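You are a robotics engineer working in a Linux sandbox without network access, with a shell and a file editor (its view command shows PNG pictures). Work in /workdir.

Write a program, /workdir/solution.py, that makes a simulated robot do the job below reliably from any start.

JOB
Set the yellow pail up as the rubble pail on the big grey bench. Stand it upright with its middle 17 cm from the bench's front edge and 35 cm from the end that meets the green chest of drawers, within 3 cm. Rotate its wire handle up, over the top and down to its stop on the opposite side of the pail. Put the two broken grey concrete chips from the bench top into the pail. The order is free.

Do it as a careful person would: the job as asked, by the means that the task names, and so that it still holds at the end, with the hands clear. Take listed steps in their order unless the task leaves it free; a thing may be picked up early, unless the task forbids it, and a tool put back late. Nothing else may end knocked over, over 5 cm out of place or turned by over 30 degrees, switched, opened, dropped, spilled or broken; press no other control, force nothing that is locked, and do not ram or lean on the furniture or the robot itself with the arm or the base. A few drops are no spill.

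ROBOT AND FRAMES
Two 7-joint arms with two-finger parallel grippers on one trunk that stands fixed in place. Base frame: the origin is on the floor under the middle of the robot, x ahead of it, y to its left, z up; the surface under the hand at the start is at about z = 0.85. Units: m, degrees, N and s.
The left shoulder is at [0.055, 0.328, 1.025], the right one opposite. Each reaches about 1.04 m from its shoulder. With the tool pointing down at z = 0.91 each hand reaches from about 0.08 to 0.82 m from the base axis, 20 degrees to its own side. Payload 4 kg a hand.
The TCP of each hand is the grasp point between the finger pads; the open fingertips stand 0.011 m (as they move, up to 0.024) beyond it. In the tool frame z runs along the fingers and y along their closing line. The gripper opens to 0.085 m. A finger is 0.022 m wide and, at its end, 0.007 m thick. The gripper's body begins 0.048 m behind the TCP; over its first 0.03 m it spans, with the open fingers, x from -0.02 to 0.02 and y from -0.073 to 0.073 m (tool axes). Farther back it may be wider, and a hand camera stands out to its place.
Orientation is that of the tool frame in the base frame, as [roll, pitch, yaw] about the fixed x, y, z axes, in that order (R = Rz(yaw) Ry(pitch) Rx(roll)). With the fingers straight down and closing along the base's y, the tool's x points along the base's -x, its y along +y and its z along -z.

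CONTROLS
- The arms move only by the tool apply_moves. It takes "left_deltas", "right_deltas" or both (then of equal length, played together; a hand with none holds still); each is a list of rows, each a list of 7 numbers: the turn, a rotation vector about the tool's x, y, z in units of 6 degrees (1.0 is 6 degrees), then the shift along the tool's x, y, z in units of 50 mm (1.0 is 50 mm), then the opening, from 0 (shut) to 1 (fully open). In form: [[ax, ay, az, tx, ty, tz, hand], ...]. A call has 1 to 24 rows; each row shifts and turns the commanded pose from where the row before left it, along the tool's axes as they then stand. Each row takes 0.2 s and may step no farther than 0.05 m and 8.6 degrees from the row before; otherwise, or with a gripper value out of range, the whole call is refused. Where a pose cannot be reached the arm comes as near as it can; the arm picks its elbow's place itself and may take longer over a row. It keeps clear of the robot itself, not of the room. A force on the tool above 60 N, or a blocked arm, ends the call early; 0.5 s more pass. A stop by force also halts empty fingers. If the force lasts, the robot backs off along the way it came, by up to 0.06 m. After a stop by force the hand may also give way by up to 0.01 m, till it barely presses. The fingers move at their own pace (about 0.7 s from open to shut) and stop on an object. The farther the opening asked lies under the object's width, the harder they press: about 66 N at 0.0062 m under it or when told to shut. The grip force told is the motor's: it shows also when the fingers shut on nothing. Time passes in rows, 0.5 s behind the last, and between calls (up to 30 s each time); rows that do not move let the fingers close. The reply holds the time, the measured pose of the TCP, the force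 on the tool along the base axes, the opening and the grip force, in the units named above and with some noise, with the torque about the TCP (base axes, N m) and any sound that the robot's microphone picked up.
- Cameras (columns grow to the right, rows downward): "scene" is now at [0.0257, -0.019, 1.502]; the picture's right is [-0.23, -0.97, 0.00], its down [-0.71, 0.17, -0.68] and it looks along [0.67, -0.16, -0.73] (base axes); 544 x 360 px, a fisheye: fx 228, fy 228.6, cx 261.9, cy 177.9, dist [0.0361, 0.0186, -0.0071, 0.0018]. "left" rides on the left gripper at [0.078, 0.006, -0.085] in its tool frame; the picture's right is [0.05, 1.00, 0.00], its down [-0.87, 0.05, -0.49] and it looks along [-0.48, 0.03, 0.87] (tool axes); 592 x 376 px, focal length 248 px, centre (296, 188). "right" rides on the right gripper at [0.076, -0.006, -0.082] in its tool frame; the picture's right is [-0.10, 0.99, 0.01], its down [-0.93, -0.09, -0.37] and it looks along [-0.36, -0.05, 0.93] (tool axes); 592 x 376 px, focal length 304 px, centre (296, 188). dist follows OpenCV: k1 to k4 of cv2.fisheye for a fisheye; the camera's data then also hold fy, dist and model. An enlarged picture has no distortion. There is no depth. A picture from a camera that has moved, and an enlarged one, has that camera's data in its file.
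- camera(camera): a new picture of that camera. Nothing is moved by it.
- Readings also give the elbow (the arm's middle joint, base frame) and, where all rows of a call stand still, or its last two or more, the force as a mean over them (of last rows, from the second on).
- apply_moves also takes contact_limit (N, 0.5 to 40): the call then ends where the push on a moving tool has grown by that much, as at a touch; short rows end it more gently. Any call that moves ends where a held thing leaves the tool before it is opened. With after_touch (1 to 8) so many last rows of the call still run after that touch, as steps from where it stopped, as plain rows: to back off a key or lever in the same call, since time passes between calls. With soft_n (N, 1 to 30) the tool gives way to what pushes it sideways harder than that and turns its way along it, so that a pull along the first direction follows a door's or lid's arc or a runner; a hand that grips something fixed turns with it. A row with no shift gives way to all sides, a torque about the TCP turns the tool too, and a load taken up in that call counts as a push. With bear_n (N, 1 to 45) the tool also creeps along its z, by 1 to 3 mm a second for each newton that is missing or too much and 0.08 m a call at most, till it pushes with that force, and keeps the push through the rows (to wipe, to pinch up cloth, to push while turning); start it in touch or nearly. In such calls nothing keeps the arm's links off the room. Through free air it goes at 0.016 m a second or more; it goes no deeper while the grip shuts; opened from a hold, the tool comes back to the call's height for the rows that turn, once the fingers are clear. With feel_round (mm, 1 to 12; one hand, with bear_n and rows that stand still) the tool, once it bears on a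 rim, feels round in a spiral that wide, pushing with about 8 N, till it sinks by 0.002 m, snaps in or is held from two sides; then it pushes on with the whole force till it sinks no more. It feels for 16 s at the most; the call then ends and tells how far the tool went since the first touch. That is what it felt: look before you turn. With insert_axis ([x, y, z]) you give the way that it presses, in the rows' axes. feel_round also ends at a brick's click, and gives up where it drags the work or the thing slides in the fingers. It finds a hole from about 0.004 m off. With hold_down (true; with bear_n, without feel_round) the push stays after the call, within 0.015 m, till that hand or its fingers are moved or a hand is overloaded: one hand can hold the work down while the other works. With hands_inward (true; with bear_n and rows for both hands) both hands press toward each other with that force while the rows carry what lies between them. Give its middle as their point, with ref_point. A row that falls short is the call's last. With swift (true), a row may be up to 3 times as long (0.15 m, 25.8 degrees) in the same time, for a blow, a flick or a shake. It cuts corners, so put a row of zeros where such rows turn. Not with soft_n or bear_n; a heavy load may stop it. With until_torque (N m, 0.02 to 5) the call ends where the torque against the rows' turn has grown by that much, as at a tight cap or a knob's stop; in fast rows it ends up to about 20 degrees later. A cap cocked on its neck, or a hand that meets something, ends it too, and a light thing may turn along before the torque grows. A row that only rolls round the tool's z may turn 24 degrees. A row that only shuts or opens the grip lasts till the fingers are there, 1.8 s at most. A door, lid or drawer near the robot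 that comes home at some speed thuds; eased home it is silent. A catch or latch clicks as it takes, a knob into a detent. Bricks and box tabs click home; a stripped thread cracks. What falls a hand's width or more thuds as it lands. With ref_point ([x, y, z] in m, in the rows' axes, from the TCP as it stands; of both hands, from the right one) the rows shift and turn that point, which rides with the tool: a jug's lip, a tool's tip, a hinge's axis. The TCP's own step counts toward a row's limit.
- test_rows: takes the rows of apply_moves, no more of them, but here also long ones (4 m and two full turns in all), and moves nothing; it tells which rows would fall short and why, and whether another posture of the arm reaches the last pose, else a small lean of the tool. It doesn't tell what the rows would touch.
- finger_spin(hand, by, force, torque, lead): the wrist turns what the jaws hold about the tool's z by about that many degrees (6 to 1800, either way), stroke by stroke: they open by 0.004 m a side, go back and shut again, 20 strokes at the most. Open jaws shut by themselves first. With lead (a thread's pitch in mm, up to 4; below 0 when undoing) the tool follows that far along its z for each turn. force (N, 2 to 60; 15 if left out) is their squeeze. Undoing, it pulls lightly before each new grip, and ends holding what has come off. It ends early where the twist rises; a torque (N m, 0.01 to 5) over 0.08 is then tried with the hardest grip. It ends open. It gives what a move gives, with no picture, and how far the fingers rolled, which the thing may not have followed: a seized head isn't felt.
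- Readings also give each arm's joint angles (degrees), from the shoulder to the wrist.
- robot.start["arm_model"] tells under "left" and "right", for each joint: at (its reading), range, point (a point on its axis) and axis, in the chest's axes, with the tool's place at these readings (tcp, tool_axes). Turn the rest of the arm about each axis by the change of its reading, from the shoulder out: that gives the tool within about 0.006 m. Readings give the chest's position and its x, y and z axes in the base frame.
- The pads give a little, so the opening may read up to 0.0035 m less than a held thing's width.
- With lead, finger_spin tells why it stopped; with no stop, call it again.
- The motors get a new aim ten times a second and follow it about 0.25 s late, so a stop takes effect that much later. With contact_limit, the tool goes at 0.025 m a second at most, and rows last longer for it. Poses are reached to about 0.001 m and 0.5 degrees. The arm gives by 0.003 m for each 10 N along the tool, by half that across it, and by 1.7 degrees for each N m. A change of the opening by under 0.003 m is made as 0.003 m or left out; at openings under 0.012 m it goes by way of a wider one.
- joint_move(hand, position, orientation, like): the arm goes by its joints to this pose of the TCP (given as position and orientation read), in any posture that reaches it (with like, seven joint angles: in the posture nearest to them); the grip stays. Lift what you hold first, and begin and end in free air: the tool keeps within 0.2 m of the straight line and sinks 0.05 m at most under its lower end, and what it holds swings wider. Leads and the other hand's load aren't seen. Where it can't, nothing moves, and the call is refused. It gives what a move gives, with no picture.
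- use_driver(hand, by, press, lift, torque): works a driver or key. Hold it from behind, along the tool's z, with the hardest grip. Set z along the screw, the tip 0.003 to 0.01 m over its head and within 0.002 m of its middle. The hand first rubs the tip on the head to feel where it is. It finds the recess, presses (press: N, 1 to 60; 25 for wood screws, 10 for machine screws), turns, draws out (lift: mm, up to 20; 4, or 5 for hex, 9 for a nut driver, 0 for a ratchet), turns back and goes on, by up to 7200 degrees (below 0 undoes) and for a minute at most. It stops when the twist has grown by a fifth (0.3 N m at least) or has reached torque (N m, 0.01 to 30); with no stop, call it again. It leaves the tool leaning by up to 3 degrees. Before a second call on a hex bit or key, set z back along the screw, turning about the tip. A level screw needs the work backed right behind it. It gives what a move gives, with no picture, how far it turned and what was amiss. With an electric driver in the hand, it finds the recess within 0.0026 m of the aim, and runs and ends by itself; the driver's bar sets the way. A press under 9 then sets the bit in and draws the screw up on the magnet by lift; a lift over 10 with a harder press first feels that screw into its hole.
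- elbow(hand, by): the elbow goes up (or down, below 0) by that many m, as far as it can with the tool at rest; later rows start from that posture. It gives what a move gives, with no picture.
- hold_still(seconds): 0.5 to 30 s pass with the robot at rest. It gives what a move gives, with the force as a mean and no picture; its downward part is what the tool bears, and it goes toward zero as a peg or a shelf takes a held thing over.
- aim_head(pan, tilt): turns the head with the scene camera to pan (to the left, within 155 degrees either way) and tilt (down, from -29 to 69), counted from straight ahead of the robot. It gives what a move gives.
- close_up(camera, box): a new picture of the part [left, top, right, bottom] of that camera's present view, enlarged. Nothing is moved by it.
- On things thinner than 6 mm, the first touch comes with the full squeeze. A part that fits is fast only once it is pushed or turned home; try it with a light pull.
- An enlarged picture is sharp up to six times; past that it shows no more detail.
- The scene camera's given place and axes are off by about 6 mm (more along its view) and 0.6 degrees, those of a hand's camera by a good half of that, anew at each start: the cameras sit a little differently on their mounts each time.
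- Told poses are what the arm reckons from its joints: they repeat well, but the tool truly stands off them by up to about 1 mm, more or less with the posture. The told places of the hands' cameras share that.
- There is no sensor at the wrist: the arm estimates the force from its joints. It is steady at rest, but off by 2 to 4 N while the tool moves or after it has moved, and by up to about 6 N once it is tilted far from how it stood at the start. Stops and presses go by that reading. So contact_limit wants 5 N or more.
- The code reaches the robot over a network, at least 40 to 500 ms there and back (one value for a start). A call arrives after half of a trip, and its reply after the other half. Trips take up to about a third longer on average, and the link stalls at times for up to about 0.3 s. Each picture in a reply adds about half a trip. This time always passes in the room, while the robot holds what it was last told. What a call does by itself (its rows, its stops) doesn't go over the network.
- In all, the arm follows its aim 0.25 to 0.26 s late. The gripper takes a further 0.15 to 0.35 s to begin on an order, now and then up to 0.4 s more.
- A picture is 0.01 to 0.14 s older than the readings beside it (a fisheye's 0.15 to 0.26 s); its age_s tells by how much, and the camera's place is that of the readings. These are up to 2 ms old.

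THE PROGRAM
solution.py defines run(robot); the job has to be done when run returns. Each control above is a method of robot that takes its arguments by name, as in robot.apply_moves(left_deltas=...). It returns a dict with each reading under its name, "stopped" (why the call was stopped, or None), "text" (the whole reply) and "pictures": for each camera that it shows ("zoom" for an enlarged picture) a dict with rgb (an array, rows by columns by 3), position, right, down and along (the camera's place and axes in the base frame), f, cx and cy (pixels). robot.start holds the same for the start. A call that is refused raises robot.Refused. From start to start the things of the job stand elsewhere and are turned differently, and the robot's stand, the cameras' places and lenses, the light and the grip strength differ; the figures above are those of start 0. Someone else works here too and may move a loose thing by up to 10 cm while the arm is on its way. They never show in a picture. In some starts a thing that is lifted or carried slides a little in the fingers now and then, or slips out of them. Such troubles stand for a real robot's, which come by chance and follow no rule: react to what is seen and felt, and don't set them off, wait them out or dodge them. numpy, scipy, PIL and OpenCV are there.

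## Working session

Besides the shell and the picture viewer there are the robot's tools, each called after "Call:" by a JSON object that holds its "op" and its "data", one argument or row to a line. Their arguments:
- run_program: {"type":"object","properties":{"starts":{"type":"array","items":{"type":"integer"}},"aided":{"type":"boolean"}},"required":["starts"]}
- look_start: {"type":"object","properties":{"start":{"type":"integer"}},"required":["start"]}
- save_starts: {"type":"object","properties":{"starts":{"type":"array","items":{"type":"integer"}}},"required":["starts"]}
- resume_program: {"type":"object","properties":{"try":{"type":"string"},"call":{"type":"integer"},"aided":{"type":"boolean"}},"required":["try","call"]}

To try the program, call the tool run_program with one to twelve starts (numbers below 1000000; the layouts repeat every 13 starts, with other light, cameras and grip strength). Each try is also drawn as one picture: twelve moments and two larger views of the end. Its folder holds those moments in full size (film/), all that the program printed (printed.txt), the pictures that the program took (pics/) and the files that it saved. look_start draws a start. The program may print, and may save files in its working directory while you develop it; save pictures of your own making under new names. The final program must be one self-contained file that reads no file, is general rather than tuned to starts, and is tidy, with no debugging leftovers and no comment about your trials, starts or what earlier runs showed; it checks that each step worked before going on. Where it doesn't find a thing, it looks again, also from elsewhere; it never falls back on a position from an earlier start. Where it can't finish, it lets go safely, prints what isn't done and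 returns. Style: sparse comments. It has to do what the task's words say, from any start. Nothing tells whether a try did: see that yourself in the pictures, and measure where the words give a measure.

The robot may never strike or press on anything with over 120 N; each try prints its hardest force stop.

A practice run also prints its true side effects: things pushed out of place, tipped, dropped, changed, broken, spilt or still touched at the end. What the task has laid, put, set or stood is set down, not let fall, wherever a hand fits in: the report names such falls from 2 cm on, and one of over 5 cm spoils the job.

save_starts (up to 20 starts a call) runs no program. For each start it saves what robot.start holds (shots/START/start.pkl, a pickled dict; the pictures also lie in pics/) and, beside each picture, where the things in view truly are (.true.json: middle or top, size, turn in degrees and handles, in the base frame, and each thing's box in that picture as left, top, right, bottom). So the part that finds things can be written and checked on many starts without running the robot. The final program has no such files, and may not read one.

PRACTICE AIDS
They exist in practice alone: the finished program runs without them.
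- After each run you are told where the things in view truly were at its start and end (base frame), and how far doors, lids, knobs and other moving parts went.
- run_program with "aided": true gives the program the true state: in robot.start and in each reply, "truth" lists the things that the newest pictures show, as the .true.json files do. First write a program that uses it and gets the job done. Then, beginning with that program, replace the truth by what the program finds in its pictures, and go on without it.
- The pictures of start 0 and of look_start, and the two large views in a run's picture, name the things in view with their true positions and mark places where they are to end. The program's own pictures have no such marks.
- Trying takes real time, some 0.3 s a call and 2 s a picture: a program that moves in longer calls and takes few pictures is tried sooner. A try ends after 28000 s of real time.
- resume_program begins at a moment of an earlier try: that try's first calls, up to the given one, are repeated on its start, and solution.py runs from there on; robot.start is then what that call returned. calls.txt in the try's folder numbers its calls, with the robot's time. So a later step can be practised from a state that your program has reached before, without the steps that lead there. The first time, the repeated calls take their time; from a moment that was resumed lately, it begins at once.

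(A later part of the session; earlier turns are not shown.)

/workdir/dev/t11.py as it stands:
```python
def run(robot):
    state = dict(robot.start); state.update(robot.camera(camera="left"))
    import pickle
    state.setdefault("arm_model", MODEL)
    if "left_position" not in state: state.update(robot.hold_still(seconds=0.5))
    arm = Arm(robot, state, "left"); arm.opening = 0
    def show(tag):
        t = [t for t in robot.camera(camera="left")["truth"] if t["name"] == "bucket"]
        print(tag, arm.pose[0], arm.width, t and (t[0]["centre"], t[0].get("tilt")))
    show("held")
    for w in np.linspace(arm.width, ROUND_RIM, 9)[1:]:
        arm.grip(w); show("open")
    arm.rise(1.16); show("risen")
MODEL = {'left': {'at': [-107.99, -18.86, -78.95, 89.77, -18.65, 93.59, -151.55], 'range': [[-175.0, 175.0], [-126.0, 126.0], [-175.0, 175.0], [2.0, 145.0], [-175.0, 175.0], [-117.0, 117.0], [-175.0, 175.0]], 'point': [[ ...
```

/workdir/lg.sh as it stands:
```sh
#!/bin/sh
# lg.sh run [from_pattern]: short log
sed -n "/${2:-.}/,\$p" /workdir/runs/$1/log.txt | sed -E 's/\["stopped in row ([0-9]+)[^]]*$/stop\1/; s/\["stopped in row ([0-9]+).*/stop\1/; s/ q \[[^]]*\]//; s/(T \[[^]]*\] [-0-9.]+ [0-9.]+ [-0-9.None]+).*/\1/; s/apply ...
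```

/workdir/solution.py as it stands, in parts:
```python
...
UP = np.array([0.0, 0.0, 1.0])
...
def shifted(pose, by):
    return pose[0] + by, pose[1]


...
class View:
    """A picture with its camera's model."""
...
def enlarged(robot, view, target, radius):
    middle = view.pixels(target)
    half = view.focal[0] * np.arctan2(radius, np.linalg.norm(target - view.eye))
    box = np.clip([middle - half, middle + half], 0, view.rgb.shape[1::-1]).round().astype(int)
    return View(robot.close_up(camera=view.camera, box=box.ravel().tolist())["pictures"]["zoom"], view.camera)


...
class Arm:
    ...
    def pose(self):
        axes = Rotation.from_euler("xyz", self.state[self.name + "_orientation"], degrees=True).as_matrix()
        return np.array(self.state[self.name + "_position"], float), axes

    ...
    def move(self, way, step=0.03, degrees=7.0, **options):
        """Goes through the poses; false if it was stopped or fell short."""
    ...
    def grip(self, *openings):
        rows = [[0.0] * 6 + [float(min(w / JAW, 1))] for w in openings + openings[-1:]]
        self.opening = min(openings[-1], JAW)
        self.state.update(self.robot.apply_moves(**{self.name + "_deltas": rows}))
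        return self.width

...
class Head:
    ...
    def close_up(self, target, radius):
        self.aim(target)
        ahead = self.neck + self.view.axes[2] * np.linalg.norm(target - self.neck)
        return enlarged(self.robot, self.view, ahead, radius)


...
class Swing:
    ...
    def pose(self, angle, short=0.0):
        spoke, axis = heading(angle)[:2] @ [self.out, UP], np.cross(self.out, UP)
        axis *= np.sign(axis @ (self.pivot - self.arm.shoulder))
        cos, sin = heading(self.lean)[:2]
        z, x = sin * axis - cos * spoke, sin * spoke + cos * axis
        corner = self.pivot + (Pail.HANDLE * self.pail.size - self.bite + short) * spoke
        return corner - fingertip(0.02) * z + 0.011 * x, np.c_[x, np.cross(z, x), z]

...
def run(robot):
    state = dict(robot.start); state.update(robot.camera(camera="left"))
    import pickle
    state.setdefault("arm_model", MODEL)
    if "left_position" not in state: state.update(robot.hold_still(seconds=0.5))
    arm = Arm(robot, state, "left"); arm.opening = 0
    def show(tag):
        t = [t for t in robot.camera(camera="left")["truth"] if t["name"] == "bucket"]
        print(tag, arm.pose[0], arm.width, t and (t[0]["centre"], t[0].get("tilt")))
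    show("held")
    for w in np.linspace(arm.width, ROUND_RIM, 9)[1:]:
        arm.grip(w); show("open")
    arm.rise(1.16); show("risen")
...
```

```bash
cd /workdir && cat dev/plan.py && cat dev/chips.py && cat dev/spy.py && cat dev/ed.py && ls runs | tail -20
```

```text
# ---------------------------------------------------------------- ways for the hands

def way_to_chip(arm, chip, pail, height, patch=None, failed=()):
    """The cost of the best way down to a chip, and the way. Ways like those that failed cost more."""
    out = bearing(chip.middle - arm.shoulder)
    room = patch.room_round(chip) if patch else None
    grasps = []
    for spin, tilt, roll in product(out + np.arange(-135, 136, 15), (0, -10, 10, -20, 20, 30, 40, 48), (0, -12, 12)):
        axes = tool_axes(spin, spin, tilt) @ turn([1, 0, 0], roll)
        tip = at_height(chip.middle + 0.009 * axes[:, 2], pail.foot[2] + 0.003 + abs(axes[2, :2]) @ [0.011, 0.02])
        grasp = tip - fingertip(0.03) * axes[:, 2], axes
        cost = abs(tilt) / 10 + abs(roll) / 7 + abs(spin - out) / 200
        cost += 250 * chip.oblong * np.sin(np.radians(spin - chip.lengthwise)) ** 2
        grasps.append((cost + 4 * sum(len(between(grasp, other, 0.04, 25)) == 1 for other in failed), grasp))
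    best = np.inf, None
    for cost, grasp in sorted(grasps, key=first):
        if cost > best[0] or arm.ease([grasp])[0] < 3:
            continue
        way = arm.descent(grasp, height)
        poses = densely(way, 0.04)
        middles, radii = arm.balls(poses, ROUND_CHIP)
        ease, gap = arm.ease(poses).min(), pail.clearance(middles, radii)
        cost += max(8 - ease, 0) / 3 + 150 * max(0.035 - gap, 0)
        if patch:
            low = middles[..., 2] - radii < pail.foot[2] + 0.075
            free = (patch.view.sample(room, middles, 1) - radii)[low].min()
            cost += 250 * max(0.012 - free, 0) + 750 * max(-free, 0)
        if ease > 2 and gap > 0.012 and cost < best[0]:
            best = cost, way
    return best


def way_into_pail(arm, pail, height, taken):
    """The cost of the best way down to a free place on the pail's floor, and the way."""
    out = bearing(pail.foot - arm.shoulder)
    spots = np.vstack([pail.point(out + np.arange(0.0, 360, step), radius, pail.FLOOR)
                       for radius, step in ((0, 360), (0.08, 60), (0.15, 45))])
    spots = [spot for spot in spots if all(span(spot - other) > 0.042 for other in taken)]
    ways = []
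    for spot, spin, tilt in product(spots, out + np.arange(-135, 136, 45), (0, 8, 16)):
        axes = tool_axes(spin, out, tilt)
        bottom = spot - fingertip(0.03) * axes[:, 2], axes
        if arm.ease([bottom])[0] < 3:
            continue
        way = arm.descent(bottom, height)
        poses = densely(way, 0.04)
        middles, radii = arm.balls(poses, 0.055)
        ease, gap = arm.ease(poses).min(), pail.clearance(middles, radii)
        beside = min([span(middles[-1, :2] - other).min() for other in taken], default=1)
        if ease > 2 and gap > 0.008:
            cramped = 150 * max(0.035 - gap, 0) + 200 * max(0.042 - beside, 0)
            ways.append((cramped + tilt / 20 + abs(spin - out) / 300, way))
    return min(ways, key=first, default=(np.inf, None))


def rim_grasp(pail, toward, facing, lean):
    """Fingers astride the wall; they slant more than it does, as the pail sags in them."""
    spin = toward + 90 * facing
    axes = turn(heading(toward + 90), 12) @ tool_axes(spin, spin, lean)
    return pail.point(toward, 0.466, pail.HEIGHT) - 0.028 * np.cos(np.radians(lean)) * UP, axes


@dataclass
class Swing:
    """Poses of a hand that holds the handle's grip. Angles count from the level on the side where it lay."""
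    arm: Arm
    pail: Pail
    side: float
    lean: float  # of the fingers along the handle's axis
    bite: float  # how far the pads' corner reaches past the grip's middle; it has to clear the rim

    FIRST, LAST = -2.5, 181.5

    @property
    def out(self):
        return heading(self.pail.spout + self.side)

    @property
    def pivot(self):
        return self.pail.point(0.0, 0, Pail.PIVOT)

    def pose(self, angle, short=0.0):
        spoke, axis = heading(angle)[:2] @ [self.out, UP], np.cross(self.out, UP)
        axis *= np.sign(axis @ (self.pivot - self.arm.shoulder))
        cos, sin = heading(self.lean)[:2]
        z, x = sin * axis - cos * spoke, sin * spoke + cos * axis
        corner = self.pivot + (Pail.HANDLE * self.pail.size - self.bite + short) * spoke
        return corner - fingertip(0.02) * z + 0.011 * x, np.c_[x, np.cross(z, x), z]

    def approach(self, angle):
        before = self.pose(angle, 0.04)
        above = at_height(before[0], max(before[0][2], self.pail.mouth[2] + 0.11))
        return [(above, self.pose(np.clip(angle, 20, 160))[1]), before, self.pose(angle)]

    def arc(self, begin, end):
        return [self.pose(angle) for angle in np.linspace(begin, end, round((end - begin) / 5) + 1)]

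    def angle_reached(self):
        hand = self.arm.pose[0] - self.pivot
        return 90 - np.degrees(np.arctan2(hand @ self.out, hand[2]))

    def ease(self):
        """Also small where the wrist would pass over the shoulder, as the elbow would then flip."""
        poses = self.approach(self.FIRST) + self.arc(self.FIRST, self.LAST) + self.approach(self.LAST)
        return min(self.arm.ease(poses).min(), self.arm.joints(poses)[:, 1].min() + 25)


def best_swing(arms, pail, side=0, deeper=0.0):
    bite = 0.0155 * pail.size + deeper
    swings = [Swing(arm, pail, side, lean, bite) for arm, lean in product(arms, range(36, 57, 4))]
    return max(swings, key=lambda swing: swing.ease() - swing.lean / 6)


def best_spout(arms, pail, place):
    """How easily the handle could be laid over at that place, and the spout's bearing for it (or its opposite)."""
    spouts = [bearing(place - arm.shoulder) + 90 + more for arm in arms for more in range(-10, 11, 5)]
    return max((np.mean([best_swing(arms, Pail(place, pail.size, spout + error)).ease() for error in (-5, 5)]), spout)
               for spout in spouts)


def best_carry(arms, pail, side, goal, spouts):
    """The arm and the hand's poses that bring the pail nearest to the goal, with its spout toward a given bearing."""
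    options = []
    free = [a + side + 180 for a in range(-60, 61, 15) if abs(wrap(a + side + 180)) > 20]
    twists = [wrap(spout - pail.spout) * part for spout in spouts for part in (1, 0.7, 0.4)] + [0]
    for arm, toward, facing, lean in product(arms, free, (1, -1), (0, 12, 24, 36)):
        grasp = rim_grasp(pail, pail.spout + toward, facing, lean)
        if arm.ease([grasp])[0] < 5:
            continue
        for share, twist in product((1, 0.7, 0.4), twists):
            carried = []
            for k in np.linspace(0, 1, 9):
                foot, spun = pail.foot + k * share * (goal - pail.foot), turn(UP, k * twist)
                carried.append((foot + spun @ (grasp[0] - pail.foot), spun @ grasp[1]))
            ease = arm.ease(carried + [shifted(carried[k], -0.07 * carried[k][1][:, 2]) for k in (0, -1)]).min()
            turn_left = min(abs(wrap(spout - pail.spout - twist)) for spout in spouts)
            way_left = (1 - share) * span(goal - pail.foot)
            if ease > 2:
                effort = lean / 20 + abs(twist) / 100 - min(ease, 12) / 4
                options.append((turn_left / 5 + 30 * way_left + effort, arm, carried))
    require(options, "the pail's rim is out of reach")
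    return min(options, key=first)[1:]


# ---------------------------------------------------------------- seeing the chips

@dataclass
class Chip:
    middle: np.ndarray
    lengthwise: float  # bearing
    oblong: float  # length less width
    doubt: float


class Patch:
    """An enlarged view of a part of the bench top."""

    def __init__(self, view, bench, pail):
        self.view, self.level = view, bench.corner[2] + CHIP / 2
        rgb = view.rgb.astype(np.float32)
        self.light = cv2.GaussianBlur(np.log(rgb.mean(2) + 10), (0, 0), 1.0)
        tint = np.log(cv2.GaussianBlur(rgb, (0, 0), 2) + 10)
        self.tint = tint - tint.mean(2, keepdims=True)
        self.gradient = (cv2.Sobel(self.light, -1, 1, 0) + 1j * cv2.Sobel(self.light, -1, 0, 1)) / 8
        self.pixels = np.dstack(np.indices(self.light.shape)[::-1]).astype(float)
        self.ground = view.on_level(self.pixels, self.level)
        self.scale = (self.ground - view.eye) @ view.axes[2] / view.focal[0]
        self.yellow = cv2.dilate((yellowness(view.rgb)[0] > 0.4).astype(np.uint8), np.ones((9, 9))) > 0
        self.top = bench.holds(self.ground, 0.008) & ~self.yellow
        self.pail = view.covered(Pail(pail.foot - 0.02 * UP, 1.2 * pail.size, 0.0).hull())
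        slope = abs(self.gradient)
        plain = self.top & (cv2.blur(slope, (15, 15)) < 0.025) & (self.light > np.log(55))
        if plain.sum() < 2000:
            plain[:], self.top[:] = True, False
        self.light -= np.median(self.light[plain])
        self.tint -= np.median(self.tint[plain], 0)
        self.sharp = np.clip((slope - 0.018 - np.median(slope[plain])) / 0.04, 0, 1) * self.top
        self.reach = 0.012 / np.median(self.scale[plain])

    def things(self, contrast, without=None):
        """The pixels that show anything but the bare top, the pail and the chip given."""
        edges = cv2.morphologyEx(self.light, cv2.MORPH_GRADIENT, np.ones((7, 7))) > contrast
        marked = self.top & (edges | (np.linalg.norm(self.tint, axis=2) > 0.2)) | self.yellow & ~self.pail
        if without:
            marked &= span(self.pixels - self.view.pixels(without.middle)) * self.scale > 0.03
        labels = ndimage.label(marked)[0]
        return marked & (np.bincount(labels.ravel())[labels] > self.reach ** 2)

    def room_round(self, chip):
        """For each pixel, how far it is from the chip's neighbours."""
        distance = cv2.distanceTransform(np.uint8(~self.things(0.22, chip)), cv2.DIST_L2, 5)
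        return np.float32(np.minimum(distance * self.scale, 1))

    def obstacles(self):
        return self.view.on_level(self.pixels[self.things(0.42)], self.level + 0.015)

    def rod_within(self, place, radius):
        """If the rebound hammer's rod reaches into that circle: the dark neck behind it, and the bearing there."""
        things = self.obstacles()
        end = min(things[span(things - place) < radius], key=lambda p: span(p - place), default=None)
        if end is None:
            return None
        rod = things[span(things - end) < 0.03].mean(0)
        dark = self.pixels[(span(self.ground - rod) < 0.11) & (self.light < -0.8)]
        if len(dark) < self.reach ** 2:
            return None
        neck = self.view.on_level(np.median(dark, 0), self.level + 0.013)
        return (neck, bearing(neck - rod)) if 0.045 < span(neck - rod) < 0.075 else None

    def chips(self):
        """Grey, chip-sized clusters of sharp facet edges that lie by themselves."""
        dense = cv2.GaussianBlur(self.sharp, (0, 0), self.reach)
        peaks = (dense == ndimage.maximum_filter(dense, int(2 * self.reach) + 1)) & (dense > 0.05) & self.top
        found = [self.chip_at(spot) for spot in np.argwhere(peaks)]
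        return [chip for chip in found if chip and chip.doubt < 30]

    def chip_at(self, spot):
        scale = self.scale[tuple(spot)]
        box = tuple(slice(max(k - int(0.055 / scale), 0), k + int(0.055 / scale) + 1) for k in spot)
        xy, edge, light, tint = self.pixels[box], self.sharp[box], self.light[box], self.tint[box]
        centre = spot[::-1].astype(float)
        for _ in range(3):
            facets = (span(xy - centre) * scale < 0.026) & (edge > 0.3)
            shape = cv2.moments(cv2.convexHull(xy[facets].astype(np.float32))) if facets.sum() > 20 else {"m00": 0}
            if shape["m00"] < 20:
                return None
            centre = np.array([shape["m10"], shape["m01"]]) / shape["m00"]
        radius = span(xy - centre) * scale
        disc, ring = radius < 0.019, (radius > 0.029) & (radius < 0.04)
        ring, beside_yellow = ring & self.top[box], self.yellow[box][ring].mean()
        if min(*centre, *(self.light.shape[::-1] - centre)) * scale < 0.025 or ring.sum() * scale ** 2 < 0.001:
            return None
        spread, axes = np.linalg.eigh([[shape["mu20"], shape["mu11"]], [shape["mu11"], shape["mu02"]]])
        width, length = 4 * scale * np.sqrt(abs(spread) / shape["m00"])
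        ground_light, ground_tint = np.median(light[ring]), np.median(tint[ring], 0)
        dark, mid, bright = np.percentile(light[disc], [7, 50, 96]) - ground_light
        crowded = np.mean((abs(light[ring] - ground_light) > 0.25) | (edge[ring] > 0.6))
        coloured = np.percentile(np.linalg.norm(tint[disc] - ground_tint, axis=1), 70)
        parallel = abs(np.average(np.exp(2j * np.angle(self.gradient[box][facets])), weights=edge[facets]))
        traits = [  # as seen, as usual for a chip, leeway
            (edge[disc].mean(), 0.36, 0.12), (width, 0.033, 0.004), (length, 0.04, 0.005), (parallel, 0.15, 0.14),
            (dark, -0.44, 0.16), (mid, -0.09, 0.08), (bright, 0.13, 0.1), (coloured, 0.02, 0.025), (crowded, 0, 0.04),
            (beside_yellow, 0, 0.08), (ground_light, 0, 0.12), (np.linalg.norm(ground_tint), 0, 0.015)]
        middle, onward = self.view.on_level(np.array([centre, centre + axes[:, 1]]), self.level)
        doubt = sum(((seen - usual) / leeway) ** 2 for seen, usual, leeway in traits)
        return Chip(middle, bearing(onward - middle), length - width, doubt)


def chips_inside(view, pail):
    """Where grey lumps lie on the pail's floor; one too long for a chip is two that touch."""
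    steps = np.arange(-0.12, 0.12, 0.001)
    grid = pail.point(0.0, 0, pail.FLOOR) + np.dstack(np.meshgrid(steps, steps, [CHIP / 2]))
    floor = span(grid - pail.foot) < 0.375 * pail.size
    share = view.sample(yellowness(view.rgb)[0], grid, 1)
    labels, count = ndimage.label(floor & (share < 0.6 * np.median(share[floor])))
    places = []
    for lump in (grid[labels == k + 1] for k in range(count)):
        if 250 < len(lump) < 2800:
            along = (lump - lump.mean(0)) @ np.linalg.eigh(np.cov(lump.T))[1][:, -1]
            parts = [lump[along < 0], lump[along >= 0]] if np.ptp(along) > 0.054 else [lump]
            places += [part.mean(0) for part in parts]
    return places


# ---- development only
import json, time, traceback
np.set_printoptions(precision=4, suppress=True, linewidth=200)
class Spy:
    def __init__(self, robot):
        self.robot = robot; self.start = robot.start; self.Refused = robot.Refused
        self.file = open('log.txt', 'w'); self.n = 0; self.T = {}; self.last = None
        self.take(robot.start)
    def say(self, *a):
        print(*a, file=self.file, flush=True)
    def take(self, r):
        new = {}
        for t in r.get('truth') or []:
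            new.setdefault(t['name'] + (str(t['size'][0]) if t['name'] == 'concrete chip' else ''), t)
        self.T.update(new)
        return new
    def __getattr__(self, name):
        def call(**k):
            self.n += 1
            try:
                r = getattr(self.robot, name)(**k)
            except self.Refused as e:
                self.say(self.n, name, 'REFUSED', e); raise
            new = self.take(r)
            h = k.get('hand') or next((s for s in ('left', 'right') if s + '_deltas' in k), None)
            if h and 'clock' in r:
                std = ('clock', 'left_', 'right_', 'chest', 'head pan')
                extra = [l[:160] for l in r['text'].split('\n') if not l.startswith(std) and 'allow a turn' not in l]
                self.say(' ', self.n, r['clock'], name[:5], h[0], [round(v, 4) for v in r[h + '_position']], 'F', r[h + '_contact_force'], 'w', r[h + '_width'], 'q', [round(v) for v in r[h + '_joint angles']], extra or '', 'STOP' if r['stopped'] else '')
            elif name in ('camera', 'close_up'):
                b = new.get('bucket', {}); g = new.get('second bucket handle', {})
                self.say(' ', self.n, name, k['camera'], *(['T', b.get('centre'), b.get('yaw'), b.get('tilt'), g.get('now')] if b else []), *[t['centre'] for n, t in new.items() if 'chip' in n], *[('HAM', n[-7:], t['centre'], t.get('yaw'), t.get('tilt')) for n, t in new.items() if 'hammer' in n and 'rebound' in n or n.endswith('tester')])
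                if self.T:
                    json.dump(self.T, open('truth.json', 'w'))
            return r
        return call

def brief(x):
    if isinstance(x, Swing): return 'swing(%s lean %d bite %.4f ease %.0f side %.0f)' % (x.arm.name, x.lean, x.bite, x.ease(), bearing(x.out))
    if isinstance(x, Patch): return ''
    if isinstance(x, Arm): return x.name
    if isinstance(x, Chip): return 'chip(%s d%.1f l%.0f o%.3f)' % (x.middle[:2].round(3), x.doubt, x.lengthwise, x.oblong)
    if isinstance(x, Pail): return 'pail(%s s%.4f yaw%.1f)' % (x.foot, x.size, wrap(x.spout - 90))
    if isinstance(x, (list, tuple)): return '[' + ' '.join(brief(v) for v in x if not isinstance(v, list)) [:200] + ']'
    if isinstance(x, np.ndarray) and x.ndim > 1: return ''
    if isinstance(x, float): return '%.4f' % x
    return str(x)

_run = run
def run(robot):
    spy = Spy(robot)
    def watch(name):
        inner = getattr(Job, name)
        def call(self, *a, **k):
            try:
                r = inner(self, *a, **k)
            except Trouble as e:
                spy.say('!', spy.n, name, e); raise
            except Exception:
                spy.say('!', traceback.format_exc()); raise
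            if name == 'inspect':
                spy.say('#', spy.n, name, brief(self.pail), 'side', self.side, 'in', brief([(p - self.pail.foot)[:2].round(3) for p in self.inside]), 'off %.4f' % span(self.pail.foot - self.goal) if self.bench else '')
                json.dump(dict(known=self.sight.known.tolist(), pail=[*self.pail.foot, self.pail.size, self.pail.spout]), open('sight_%03d.json' % spy.n, 'w'))
            elif name == 'survey':
                spy.say('#', spy.n, name, 'goal', self.goal, self.bench.inward, brief(self.pail))
            elif name == 'pick':
                ax = a[1][-1][1]; spy.say('#', spy.n, name, a[0].name, 'spin %.0f tilt %.0f roll %.0f' % (bearing(ax[:, 0]), np.degrees(np.arcsin(ax[2, 0])), np.degrees(np.arcsin(ax[2, 1]))))
            elif name != 'pail_still' or not r:
                spy.say('#', spy.n, name, *map(brief, a[:1] if name == 'put_down' else a), '->', brief(r))
            return r
        setattr(Job, name, call)
    for name in 'inspect pail_still survey feel_level chips_in_sight look_closely pick put_in put_down make_room choose_place carry lay_over recover'.split():
        if hasattr(Job, name): watch(name)
    if robot.start.get('truth'):
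        touch = Arm.touch
        def seen_touch(self, pose):
            if self.width < 0.015: spy.camera(camera=self.name)
            r = touch(self, pose)
            if self.width < 0.015: spy.camera(camera=self.name)
            return r
        Arm.touch = seen_touch
    _run(spy)
    spy.say('# end cpu %.0f' % time.process_time())
def sub(f,*pairs):
    p='/workdir/dev/'+f+'.py'; s=open(p).read()
    for a,b in zip(pairs[::2],pairs[1::2]):
        if isinstance(a,tuple):
            i=s.index(a[0]); j=s.index(a[1],i) if a[1] else len(s); s=s[:i]+b+s[j:]
        else:
            assert s.count(a)==1,(f,a,s.count(a)); s=s.replace(a,b)
    open(p,'w').write(s)
024_start307
024_start308
024_start309
024_start310
024_start311
025_start302
025_start309
025_start312
025_start315
025_start328
025_start341
025_start354
025_start367
026_start367
027_start367
028_start211
028_start300
028_start312
028_start354
029_start309
```

```bash
cd /workdir && cat dev/pail.py && cat dev/bench.py && cat runs/029*/printed.txt && cat sm.py cy.py
```

```text
# ---------------------------------------------------------------- seeing the pail

@dataclass
class Pail:
    foot: np.ndarray  # middle of its base
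    size: float  # across the rim; its other measures are shares of this
    spout: float  # bearing

    LEVELS = np.r_[np.linspace(0.008, 0.9, 14), 0.917, 0.937]
    RADII = np.r_[np.linspace(0.371, 0.476, 14), 0.5, 0.494]
    HEIGHT, FLOOR, FOOT, PIVOT, HANDLE, GRIP = 0.947, 0.022, 0.385, 0.874, 0.52, 0.073

    def point(self, toward, radius, level):
        return self.foot + self.size * (radius * heading(toward) + level * UP)

    @property
    def middle(self):
        return self.point(0.0, 0, 0.5)

    @property
    def mouth(self):
        return self.point(0.0, 0, self.HEIGHT)

    def hull(self):
        return np.vstack([self.point(np.arange(0.0, 360, 20), self.RADII[k], self.LEVELS[k]) for k in (0, 7, 13)])

    def clearance(self, middles, radii):
        """The least gap between the balls and the wall, with room for the handle outside it."""
        low, high = self.size * np.array([[0.36, 0], [0.475, self.HEIGHT]])
        p = np.stack([span(middles - self.foot), middles[..., 2] - self.foot[2]], -1)
        share = np.clip((p - low) @ (high - low) / ((high - low) ** 2).sum(), 0, 1)
        wall = span(p - low - share[..., None] * (high - low)) - 0.004
        handle = span(p - self.size * np.array([self.HANDLE, self.PIVOT])) - 0.013
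        return (np.minimum(wall, handle) - radii).min()

    def outline_miss(self, eye, rays):
        """The angle by which each ray passes outside the pail's outline."""
        length = (self.foot[2] + self.LEVELS * self.size - eye[2]) / np.minimum(rays[:, 2:], -0.01)
        p = (eye - self.foot)[:2] + length[..., None] * rays[:, None, :2]
        gap = span(p) - self.RADII * self.size
        gap[:, -2:] -= 0.033 * self.size * np.exp(-(wrap(bearing(p[:, -2:]) - self.spout) / 15) ** 2)
        steepness = abs(rays[:, 2:]) / np.hypot(rays[:, 2:], (unit(p) * rays[:, None, :2]).sum(-1))
        return (gap * steepness / abs(length)).min(1)


def yellowness(rgb):
    """Share and amount of yellow in each pixel, with the picture's colour cast taken out."""
    c = cv2.GaussianBlur(rgb.astype(np.float32), (0, 0), 0.8)
    dull = c[(c.min(2) > 0.68 * c.max(2)) & (c.min(2) > 50)]
    if len(dull) > 500:
        c /= np.median(dull / dull.mean(1, keepdims=True), axis=0)
    r, g, b = cv2.split(c)
    amount = (r + g) / 2 - b
    return amount / ((r + g) / 2 + 12) * ((g > 0.6 * r) & (g < 1.2 * r)), amount


def yellow_outline(view):
    """The pixels on the edges of the big yellow patches."""
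    share, amount = yellowness(view.rgb)
    mask = cv2.morphologyEx((share > 0.3).astype(np.uint8), cv2.MORPH_OPEN, np.ones((3, 3)))
    patches = cv2.findContours(mask, cv2.RETR_EXTERNAL, cv2.CHAIN_APPROX_NONE)[0]
    band = np.zeros_like(mask)
    cv2.drawContours(band, [p for p in patches if cv2.contourArea(p) > 1500], -1, 1, 5)
    edges = cv2.Canny(np.clip(amount + 30, 0, 255).astype(np.uint8), 25, 60, L2gradient=True)
    pixels = np.argwhere((edges > 0) & (band > 0))[:, ::-1]
    return np.random.default_rng(0).permutation(pixels)[:300].astype(float)


def spot_pail(views, level, size):
    """The rough place at which a pail's shape is yellow all over."""
    places = np.dstack(np.meshgrid(np.arange(0, 1.2, 0.01), np.arange(-1.1, 1.1, 0.01), [level])).reshape(-1, 3)
    shapes = places[:, None] + Pail(np.zeros(3), 0.92 * size, 0.0).hull()
    filled = np.max([v.sample(np.float32(yellowness(v.rgb)[0] > 0.3), shapes).mean(1) for v in views], 0)
    if filled.max() < 0.7:
        return None
    best = (filled > filled.max() - 0.05) & (span(places - places[filled.argmax()]) < 0.08)
    return Pail(places[best].mean(0), size, 0.0)


class Sight:
    """Measures the pail by its outline, and learns from it how the cameras truly sit on their mounts."""

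    MOUNTS = {"scene": slice(2, 8), "left": slice(8, 14), "right": slice(14, 20)}

    def __init__(self):
        mount = np.array([0.004, 0.004, 0.007, 0.007, 0.007, 0.007])
        self.known = np.r_[0.85, 0.28, np.zeros(18)]  # bench level, pail size, shift and turn of each camera
        self.spread = np.diag(np.r_[0.008, 0.03, mount, 0.55 * mount, 0.55 * mount] ** 2)

    @property
    def level(self):
        return self.known[0]

    @property
    def size(self):
        return self.known[1]

    def learn_level(self, felt):
        gain = self.spread[0] / (self.spread[0, 0] + 0.0007 ** 2)
        self.known = self.known + gain * (felt - self.level)
        self.spread = self.spread - np.outer(gain, self.spread[0])

    def true(self, view, known=None):
        mount = (self.known if known is None else known)[self.MOUNTS[view.camera]]
        view = copy(view)
        view.eye, view.axes = view.eye + mount[:3] @ view.axes, view.axes @ cv2.Rodrigues(mount[3:] @ view.axes)[0].T
        return view

    def measure(self, views, guess):
        """The pail that fits the views, or None. A single view tells its place alone."""
        outlines = [yellow_outline(view) for view in views]
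        if min(map(len, outlines)) < 100:
            return None
        fully = len(views) > 1
        root = np.linalg.cholesky(self.spread)

        def unpack(x):
            known = self.known + root @ x[3:] if fully else self.known
            return Pail(np.r_[x[:2] / 100, known[0]], known[1], wrap(10 * x[2]) if fully else guess.spout), known

        def misses(x):
            pail, known = unpack(x)
            seen = [self.true(view, known) for view in views]
            return [pail.outline_miss(v.eye, v.rays(edge)) * v.focal[0] for v, edge in zip(seen, outlines)]

        def cost(x, slack):
            miss = np.concatenate(misses(x)) / slack
            return np.r_[0.5 * np.sign(miss) * np.sqrt(np.log1p(miss ** 2)), x[3:]]

        x = start = np.r_[guess.foot[:2] * 100, np.zeros(21 * fully)]
        for slack in (12, 4, 1.5):
            x = least_squares(cost, x, args=(slack,), max_nfev=15).x
        if fully:
            x[2] = min(range(36), key=lambda spout: (cost(np.r_[x[:2], spout, x[3:]], 2) ** 2).sum())
        fit = min((least_squares(cost, x0, args=(1,), max_nfev=20) for x0 in ([x] if fully else [x, start])),
                  key=lambda fit: fit.cost)
        pail, known = unpack(fit.x)
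        for view, edge, miss in zip(views, outlines, misses(fit.x)):
            sides = bearing(edge[abs(miss) < 2] - view.pixels(pail.point(0.0, 0, 0.6)))
            if np.mean(np.histogram(sides, 24, (-180, 180))[0] > 1) < (0.5 if fully else 0.2):
                return None
        if fully:
            self.known = known
            self.spread = root @ np.linalg.inv(fit.jac.T @ fit.jac + 1e-6 * np.eye(len(x)))[3:, 3:] @ root.T
        return pail


def tipped(view, pail, raised):
    """Whether the pail looks raised on the side with that bearing rather than upright."""
    votes = np.where(yellowness(view.rgb)[0] > 0.3, 1, -1) * (view.rgb.max(2) > 45)
    hinge = pail.point(raised + 180, pail.RADII[0], pail.PIVOT)

    def fit(tilt):
        return votes[view.covered(hinge + (pail.hull() - hinge) @ turn(heading(raised + 90), tilt))].sum()

    return max((-3, 0, 3, 6, 9, 12), key=fit) > 3


def handle_side(view, pail):
    """The bearing, counted from the spout, toward which the handle lies on its stop; None if it can't be seen to."""
    around = bearing(view.eye - pail.foot) + np.arange(-50.0, 50)
    levels = np.r_[0.74, np.arange(0.81, 0.89, 0.004)]
    strip = view.sample(yellowness(view.rgb)[0], np.array([pail.point(around, 0.51, level) for level in levels]))
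    wall, wire = strip[0] > 0.3, strip[1:].min(0) < 0.6 * strip[0]
    for side in (0, 180):
        across = np.cos(np.radians(around - pail.spout - side))
        telling = wall & (abs(across) > 0.08)
        if telling.sum() > 25 and np.mean((wire == (across > 0))[telling]) > 0.85:
            return side
    return None

# ---------------------------------------------------------------- seeing the bench

@dataclass
class Bench:
    corner: np.ndarray  # on the top, where the front edge meets the chest of drawers
    inward: float  # bearing from the front edge to the back

    def point(self, along, deep):
        return (self.corner + np.multiply.outer(along, heading(self.inward - 90))
                + np.multiply.outer(deep, heading(self.inward)))

    def local(self, p):
        return (p - self.corner) @ heading(self.inward - 90), (p - self.corner) @ heading(self.inward)

    def holds(self, p, margin=0.0):
        along, deep = self.local(p)
        return (along > margin) & (along < 1.8 - margin) & (deep > margin) & (deep < 0.72 - margin)


def find_bench(views, pail_foot):
    """The corner where a long dark-to-grey edge meets a green-to-grey one at a right angle."""
    cell = 0.004
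    steps = np.arange(-1.5, 1.5, cell)
    n = len(steps)
    origin = pail_foot[2] * UP
    grid = Bench(origin, 0.0).point(*np.meshgrid(steps, steps))
    weights = [np.maximum(unit(grid - v.eye) @ v.axes[2], 0.05)[..., None] ** 12 for v in views]
    plan = sum(w * v.sample(v.rgb, grid) for v, w in zip(views, weights)) / sum(weights)
    r, g, b = cv2.split(np.log(plan + 10).astype(np.float32))
    not_yellow = cv2.erode(np.float32(yellowness(plan)[0] < 0.3), np.ones((19, 19)))
    layers = cv2.merge([(r + g + b) / 3, g - 0.65 * r - 0.35 * b, not_yellow])

    def best_corner(inward):
        turned = cv2.warpAffine(layers, cv2.getRotationMatrix2D((n / 2, n / 2), inward, 1), (n, n))
        light, green = cv2.blur(turned[..., 0], (3, 1)), cv2.blur(turned[..., 1], (3, 5))
        before, behind, near, far = (np.roll(light, -k, 0) for k in (-1, 1, 2, 11))
        still_to_come = np.maximum(far - near, 0)  # tells the slab's lower edge from its upper one
        front = np.tanh(np.maximum(behind - before - 2 * still_to_come, 0) / 0.4)
        seam = sum(np.clip(np.roll(green, k, 1) - np.roll(green, -k, 1), 0, top) / top
                   for k, top in ((2, 0.15), (8, 0.07))) / 2
        score = cv2.blur(front, (280, 1), anchor=(0, 0)) * cv2.blur(seam * turned[..., 2], (1, 130), anchor=(0, 0))
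        along, deep = Bench(origin, inward).local(pail_foot)
        score *= np.outer((steps > max(deep - 0.7, 0.2)) & (steps < deep), steps < along)
        row, col = np.unravel_index(score.argmax(), score.shape)
        return score[row, col], inward, steps[col], steps[row]

    rough = max(best_corner(float(a)) for a in range(-90, 91, 2))[1]
    score, inward, along, deep = max(best_corner(rough + a) for a in np.arange(-2, 2.1, 0.25))
    return Bench(Bench(origin, inward).point(along, deep), inward) if score > 0.06 else None
held [0.51   0.217  1.0643] 0.0061 ([0.626, 0.271, 0.975], 4)
open [0.511  0.2172 1.0657] 0.0128 ([0.621, 0.268, 0.968], 0)
open [0.511  0.2172 1.0649] 0.0197 ([0.618, 0.267, 0.968], 0)
open [0.5109 0.2172 1.0652] 0.0267 ([0.615, 0.266, 0.968], 0)
open [0.5109 0.2173 1.0651] 0.0328 ([0.612, 0.265, 0.968], 0)
open [0.5109 0.2173 1.0651] 0.0397 ([0.609, 0.263, 0.968], 0)
open [0.5108 0.2173 1.0649] 0.0467 ([0.606, 0.262, 0.968], 0)
open [0.5106 0.2174 1.065 ] 0.0536 ([0.602, 0.26, 0.968], 0)
open [0.5103 0.2177 1.0646] 0.0609 ([0.601, 0.259, 0.969], 0)
risen [0.4913 0.2089 1.1603] 0.0609 ([0.601, 0.259, 0.969], 0)
import sys,re,glob,json,os
sys.path.insert(0,'/workdir/dev'); from data import GOALS
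import numpy as np
for d in sorted(glob.glob('/workdir/runs/%s_start*'%sys.argv[1]),key=lambda d:int(d.split('start')[1])):
    n=int(d.split('start')[1]); out=[]; last=''
    for l in open(d+'/log.txt'):
        w=l.split()
        if l.startswith('!'): out.append('[!'+' '.join(w[1:])[:70]+']')
        elif l.startswith('#'):
            if w[2]=='inspect': last=l; out.append('.')
            elif w[2]=='survey':
                g=np.array(re.search(r'goal \[(.*?)\]',l)[1].split()[:2],float); out.append('goal%s'%((g-GOALS[n%13])*1000).round().astype(int))
            elif w[2] in('pick','put_in','put_down'): out.append(w[2]+'-'+w[3][0])
            elif w[2]=='lay_over': out.append('swing(%s)'%' '.join(w[5:12:2]).rstrip(')'))
            elif w[2] in('carry','pail_still'): out.append(w[2])
    m=re.search(r'pail\(\[(.*?)\]',last); p=np.array(m[1].split()[:2],float) if m else np.zeros(2)
    print(n,' '.join(out),'| seen off true goal %.0f mm'%(1000*np.linalg.norm(p-GOALS[n%13])))
import sys,glob,re,numpy as np
for d in sorted(glob.glob('/workdir/runs/%s_start*'%sys.argv[1])):
    rows=[];pend=None
    for l in open(d+'/log.txt'):
        m=re.search(r'\[(.*?)\] F \[(.*?)\] w (\S+)',l)
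        if 'close_up' in l and not pend and not (len(rows)>3 and rows[0][2]<.015): rows=[]
        elif m and not pend: rows.append((np.array(m[1].split(','),float),float(m[2].split(',')[2]),float(m[3]),'STOP' in l))
        if "close_up" in l and len(rows)>3: pass
        if l[0]=='#' and ' choose_place' in l: aim=np.array(l.split('-> [[')[1].split()[:2],float)
        if l[0] in '#!' and ' carry ' in l and len(rows)>3: pend=rows
        if l[0]=='#' and ' inspect ' in l:
            p=np.array(re.search(r'pail\(\[(.*?)\]',l)[1].split()[:2],float)
            if pend:
                if np.linalg.norm(p-aim)>.2: aim=last
                t=pend[-3]; o=t[0][:2]-aim; o/=np.linalg.norm(o)
                print(d[-12:],'w %.1f>%.1f>%.1f>%.1f'%tuple(1000*pend[k][2] for k in (0,1,-4,-3)),'Fz lift %.1f'%(pend[1][1]-pend[0][1]),'land dz %.1f %s'%(1000*(t[0][2]-pend[0][0][2]),'stop' if t[3] else '    '),'toward hand %.0f side %.0f'%(1000*(p-aim)@o,1000*(p-aim)@[o[1],-o[0]]))
                pend=None
            last=p
```

```bash
cd /workdir; ls runs/029_start309/pics | head -40; cat mont.py; ./lg.sh 024_start309 | sed -n '/ 14[5-9] /,/ 165 /p' | cut -c1-200 | head -40
```

```text
189_left.json
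189_left.png
190_left.json
190_left.png
192_left.json
192_left.png
194_left.json
194_left.png
196_left.json
196_left.png
198_left.json
198_left.png
200_left.json
200_left.png
202_left.json
202_left.png
204_left.json
204_left.png
206_left.json
206_left.png
208_left.json
208_left.png
import sys,cv2,numpy as np
def mont(files,out,cols=3,scale=1):
    ims=[cv2.imread(f) if isinstance(f,str) else f for f in files]
    ims=[cv2.resize(i,None,fx=scale,fy=scale,interpolation=cv2.INTER_CUBIC if scale>1 else cv2.INTER_AREA) for i in ims]
    h=max(i.shape[0] for i in ims);w=max(i.shape[1] for i in ims)
    rows=(len(ims)+cols-1)//cols
    M=np.zeros((rows*h,cols*w,3),np.uint8)
    for k,i in enumerate(ims):
        i=i.copy()
        if isinstance(files[k],str): cv2.putText(i,files[k][-34:],(3,12),0,0.4,(0,255,255),1)
        M[k//cols*h:k//cols*h+i.shape[0],k%cols*w:k%cols*w+i.shape[1]]=i
    cv2.imwrite(out,M)
if __name__=='__main__':
    mont(sys.argv[4:],sys.argv[1],int(sys.argv[2]),float(sys.argv[3]))
  146 cu scene
  147 383.8 l [0.4882 0.207 1.0637] F [-1.2 0.1 1.6] w 0.0603  
  150 cu scene
  151 389.5 l [0.4881 0.2064 1.0649] F [-1.6 0.8 3.5] w 0.0061  
  152 391.1 l [0.4872 0.2071 1.0793] F [-0.7 1.2 -4.9] w 0.0061  
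  153 393.4 l [0.5099 0.2175 1.0804] F [-1.7 -0.5 -4.5] w 0.0061  
  154 396.4 l [0.5101 0.2171 1.0645] F [-0.4 1.1 -0.4] w 0.0061 stop9
  155 399.7 l [0.5112 0.2174 1.0648] F [-1.6 0.4 1.4] w 0.0603  
  156 402.3 l [0.4909 0.209 1.1619] F [-1.1 1.3 -0.4] w 0.0603  
# 156 carry left [[[0.4872 0.2064 1.0641] ] [[0.4902 0.2078 1.0641] ] [[0.4931 0.2092 1.0641] ] [[0.496  0.2106 1.0641] ] [[0.499  0.212  1.0641] ] [[0.5019 0.2134 1.0641
  157 405.4 l [0.5397 0.2758 1.2916] F [-1.2 -0.2 -1.3] w 0.0853  
  158 camera left
  159 411.4 l [0.08 0.7204 1.223] F [0.5 0.7 -1.6] w 0.0853  
  162 cu scene
# 162 inspect pail([0.6005 0.2581 0.8454] s0.2605 yaw174.1) side 180 in [[ 0.007 -0.018] [0.027 0.013]] off 0.0229
# 162 choose_place [] -> [[0.622  0.266  0.8454] 0.0160]
  163 424.6 l [0.4832 0.3553 1.1741] F [-0.2 2.2 0.3] w 0.0603  
  164 426.8 l [0.4703 0.2002 1.1624] F [-2.0 1.2 0.4] w 0.0603  
  167 cu scene
  168 434.6 l [0.4897 0.2083 1.0638] F [-1.8 0.7 1.2] w 0.0603  
  171 cu scene
  172 445.3 l [0.4903 0.208 1.0661] F [-0.4 0.7 2.5] w 0.0061  
  173 446.8 l [0.489 0.2087 1.0772] F [-0.8 1.5 -5.5] w 0.0061  
  174 449.2 l [0.511 0.2179 1.0809] F [-1.0 2.0 -3.9] w 0.0061  
  175 451.8 l [0.5103 0.2177 1.0655] F [-1.5 0.5 1.4] w 0.0061  
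  176 456.9 l [0.5099 0.2177 1.0655] F [-1.5 1.3 -0.1] w 0.0597  
  177 459.5 l [0.4912 0.2094 1.1604] F [-0.1 -0.1 -0.6] w 0.0597  
# 177 carry left [[[0.4897 0.2086 1.0641] ] [[0.4923 0.2097 1.0641] ] [[0.4949 0.2108 1.0641] ] [[0.4976 0.2119 1.0641] ] [[0.5002 0.2131 1.0641] ] [[0.5028 0.2142 1.0641
  178 462.6 l [0.5414 0.2771 1.2913] F [-1.2 1.3 -1.7] w 0.0853  
  179 camera left
  180 468.6 l [0.0796 0.7186 1.2263] F [-0.1 0.9 -0.8] w 0.0853  
  183 cu scene
# 183 inspect pail([0.6038 0.26   0.8454] s0.2604 yaw174.2) side 180 in [[ 0.018 -0.013] [0.04  0.019]] off 0.0191
  184 477.6 l [0.618 0.4588 1.2028] F [-3.5 -0.1 -1.6] w 0.038  
  185 478.5 l [0.6156 0.4574 1.2024] F [-3.6 0.9 -1.9] w 0.038  
  188 cu scene
  189 487.8 l [0.6168 0.4573 1.0643] F [-3.4 0.0 -0.8] w 0.038  
  192 cu scene
  193 493.2 l [0.6124 0.417 1.0654] F [-4.2 -0.4 -2.5] w 0.038  
  196 cu scene
```

```bash
cd /workdir && P=runs/029_start309/pics; python3 mont.py /tmp/m.png 3 1 $P/190_left.png $P/192_left.png $P/196_left.png $P/200_left.png $P/204_left.png $P/206_left.png
```

```text
(no output)
```

View /tmp/m.png

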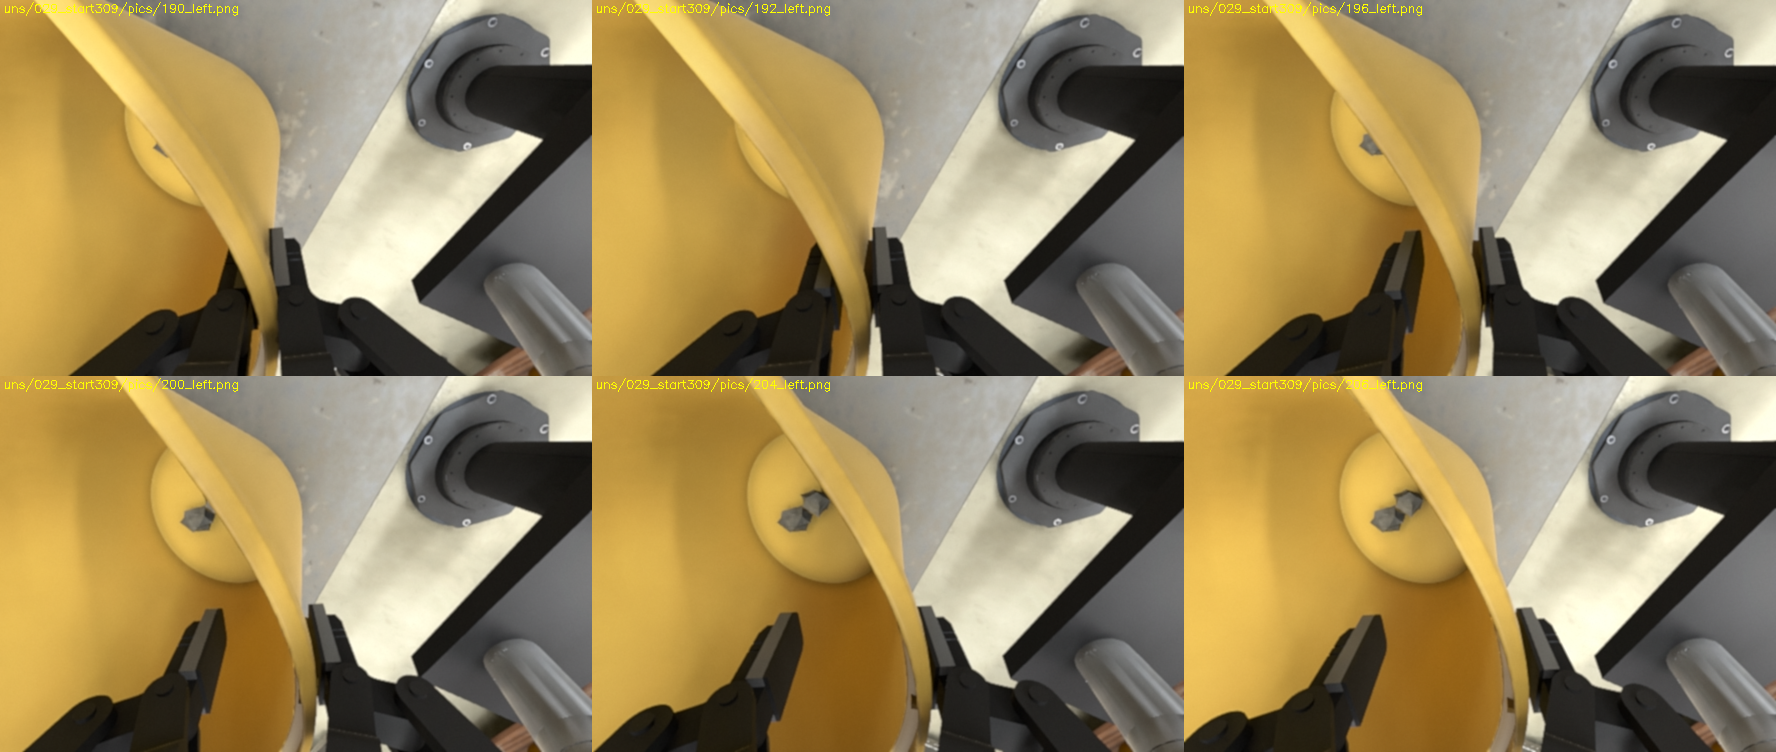

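```bash
cd /workdir && python3 - <<'E'
s=open('dev/t11.py').read()
a=s.index('    for w in np.linspace'); b=s.index('    arm.rise')
s=s[:a]+'''    arm.grip(0.01, 0.014); show("loose")
    arm.move([shifted(arm.pose, -0.004 * UP)]); show("sunk")
    for w in (0.025, 0.04, 0.06):
        arm.grip(w); show("open")
'''+s[b:]
s=s.replace('arm.width, t and','arm.width, state["left_contact_force"], t and')
open('dev/t12.py','w').write(s)
E
cat dev/{core,pail,bench,chips,plan,job}.py dev/t12.py > solution.py; python3 -m py_compile solution.py
```

```text
(no output)
```

Call:
{"op": "resume_program", "data": {
  "try": "024_start309",
  "call": 154,
  "aided": true
}}

```text
start 309: the program ran to its end; ended at 411 s after 14 calls; force stops 0; side effects: none; picture: runs/030_start309/film.png
truly, at the start (base frame, m): bucket middle [0.714, -0.25, 0.969], turned 97.0 degrees; concrete chip middle [0.634, -0.033, 0.859], turned -83.0 degrees; concrete chip middle [0.488, 0.087, 0.858], turned 92.0 degrees; probe thermometer middle [0.515, -0.688, 0.856], turned -112.0 degrees; mould of fresh concrete middle [0.817, -0.519, 0.902], turned -84.0 degrees
truly, at the end (base frame, m): bucket middle [0.598, 0.258, 0.969], turned 173.0 degrees; main bench top [0.863, -0.332, 0.846], turned -90.0 degrees; second bucket handle middle [0.612, 0.38, 1.067], turned to 93.0 degrees (shut 93.0, open -93.0); concrete chip middle [0.625, 0.273, 0.863], turned 32.0 degrees; concrete chip middle [0.607, 0.242, 0.862], turned -166.0 degrees
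truly, parts that move: second bucket handle turns from 93 (shut) to -93 (open) degrees: 93 at the start, 93 to 93 on the way, 93 at the end
held [0.51   0.217  1.0643] 0.0061 [-0.4, 1.1, -0.4] ([0.626, 0.271, 0.975], 4)
loose [0.5108 0.2179 1.0652] 0.0136 [-0.9, 0.6, 1.6] ([0.62, 0.268, 0.968], 0)
sunk [0.5105 0.217  1.0634] 0.0136 [-2.7, 1.2, 6.0] ([0.62, 0.268, 0.968], 0)
open [0.5105 0.2167 1.0648] 0.0249 [-0.6, -0.3, 3.5] ([0.615, 0.266, 0.968], 0)
open [0.5105 0.2166 1.0651] 0.0397 [-0.2, -0.7, 3.7] ([0.609, 0.263, 0.968], 0)
open [0.5102 0.2165 1.0646] 0.0609 [-1.8, -0.8, 1.8] ([0.598, 0.258, 0.968], 0)
risen [0.4913 0.2091 1.1562] 0.0609 [-1.0, -0.4, -1.8] ([0.598, 0.258, 0.969], 0)
```

```bash
cd /workdir && python3 - <<'E'
s=open('dev/t12.py').read()
s=s.replace('''arm.move([shifted(arm.pose, -0.004 * UP)]); show("sunk")''','''robot.close_up(camera="left", box=[200,200,376,376])
    arm.move([shifted(arm.pose, -0.004 * arm.pose[1][:, 2])]); show("raised")''')
s=s.replace('''arm.grip(w); show("open")''','''arm.grip(w); show("open")
        if w == 0.04:
            robot.close_up(camera="left", box=[200,200,376,376])
            v = View(robot.camera(camera="scene")["pictures"]["scene"], "scene"); enlarged(robot, v, arm.pose[0], 0.1)''')
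s=s.replace('show("held")','show("held"); print(arm.pose[1].round(2))')
open('dev/t13.py','w').write(s)
E
cat dev/{core,pail,bench,chips,plan,job}.py dev/t13.py > solution.py; python3 -m py_compile solution.py
```

```text
(no output)
```

Call:
{"op": "resume_program", "data": {
  "try": "024_start309",
  "call": 154,
  "aided": true
}}

```text
start 309: the program ran to its end; ended at 412 s after 18 calls; force stops 0; side effects: none; picture: runs/031_start309/film.png
truly, at the start (base frame, m): bucket middle [0.714, -0.25, 0.969], turned 97.0 degrees; concrete chip middle [0.634, -0.033, 0.859], turned -83.0 degrees; concrete chip middle [0.488, 0.087, 0.858], turned 92.0 degrees; probe thermometer middle [0.515, -0.688, 0.856], turned -112.0 degrees; mould of fresh concrete middle [0.817, -0.519, 0.902], turned -84.0 degrees
truly, at the end (base frame, m): bucket middle [0.62, 0.268, 0.969], turned 173.0 degrees; main bench top [0.863, -0.332, 0.846], turned -90.0 degrees; second bucket handle middle [0.634, 0.39, 1.067], turned to 93.0 degrees (shut 93.0, open -93.0); concrete chip middle [0.647, 0.283, 0.863], turned 32.0 degrees; concrete chip middle [0.63, 0.252, 0.862], turned -167.0 degrees
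truly, parts that move: second bucket handle turns from 93 (shut) to -93 (open) degrees: 93 at the start, 93 to 93 on the way, 93 at the end
held [0.51   0.217  1.0643] 0.0061 [-0.4, 1.1, -0.4] ([0.626, 0.271, 0.975], 4)
[[ 0.4  -0.9   0.2 ]
 [-0.92 -0.39  0.09]
 [ 0.   -0.21 -0.98]]
loose [0.5108 0.2179 1.0652] 0.0136 [-0.9, 0.6, 1.6] ([0.62, 0.268, 0.968], 0)
raised [0.5096 0.2171 1.068 ] 0.0139 [-1.9, -0.6, -1.8] ([0.62, 0.268, 0.969], 0)
open [0.5098 0.2172 1.0679] 0.0249 [-1.9, -0.8, -1.5] ([0.62, 0.268, 0.969], 0)
open [0.5098 0.2172 1.0679] 0.04 [-1.8, -0.8, -1.6] ([0.62, 0.268, 0.969], 0)
open [0.5098 0.2172 1.0679] 0.06 [-1.7, -0.7, -1.5] ([0.62, 0.268, 0.969], 0)
risen [0.4916 0.2091 1.1609] 0.06 [-0.2, 1.3, -1.1] ([0.62, 0.268, 0.969], 0)
```

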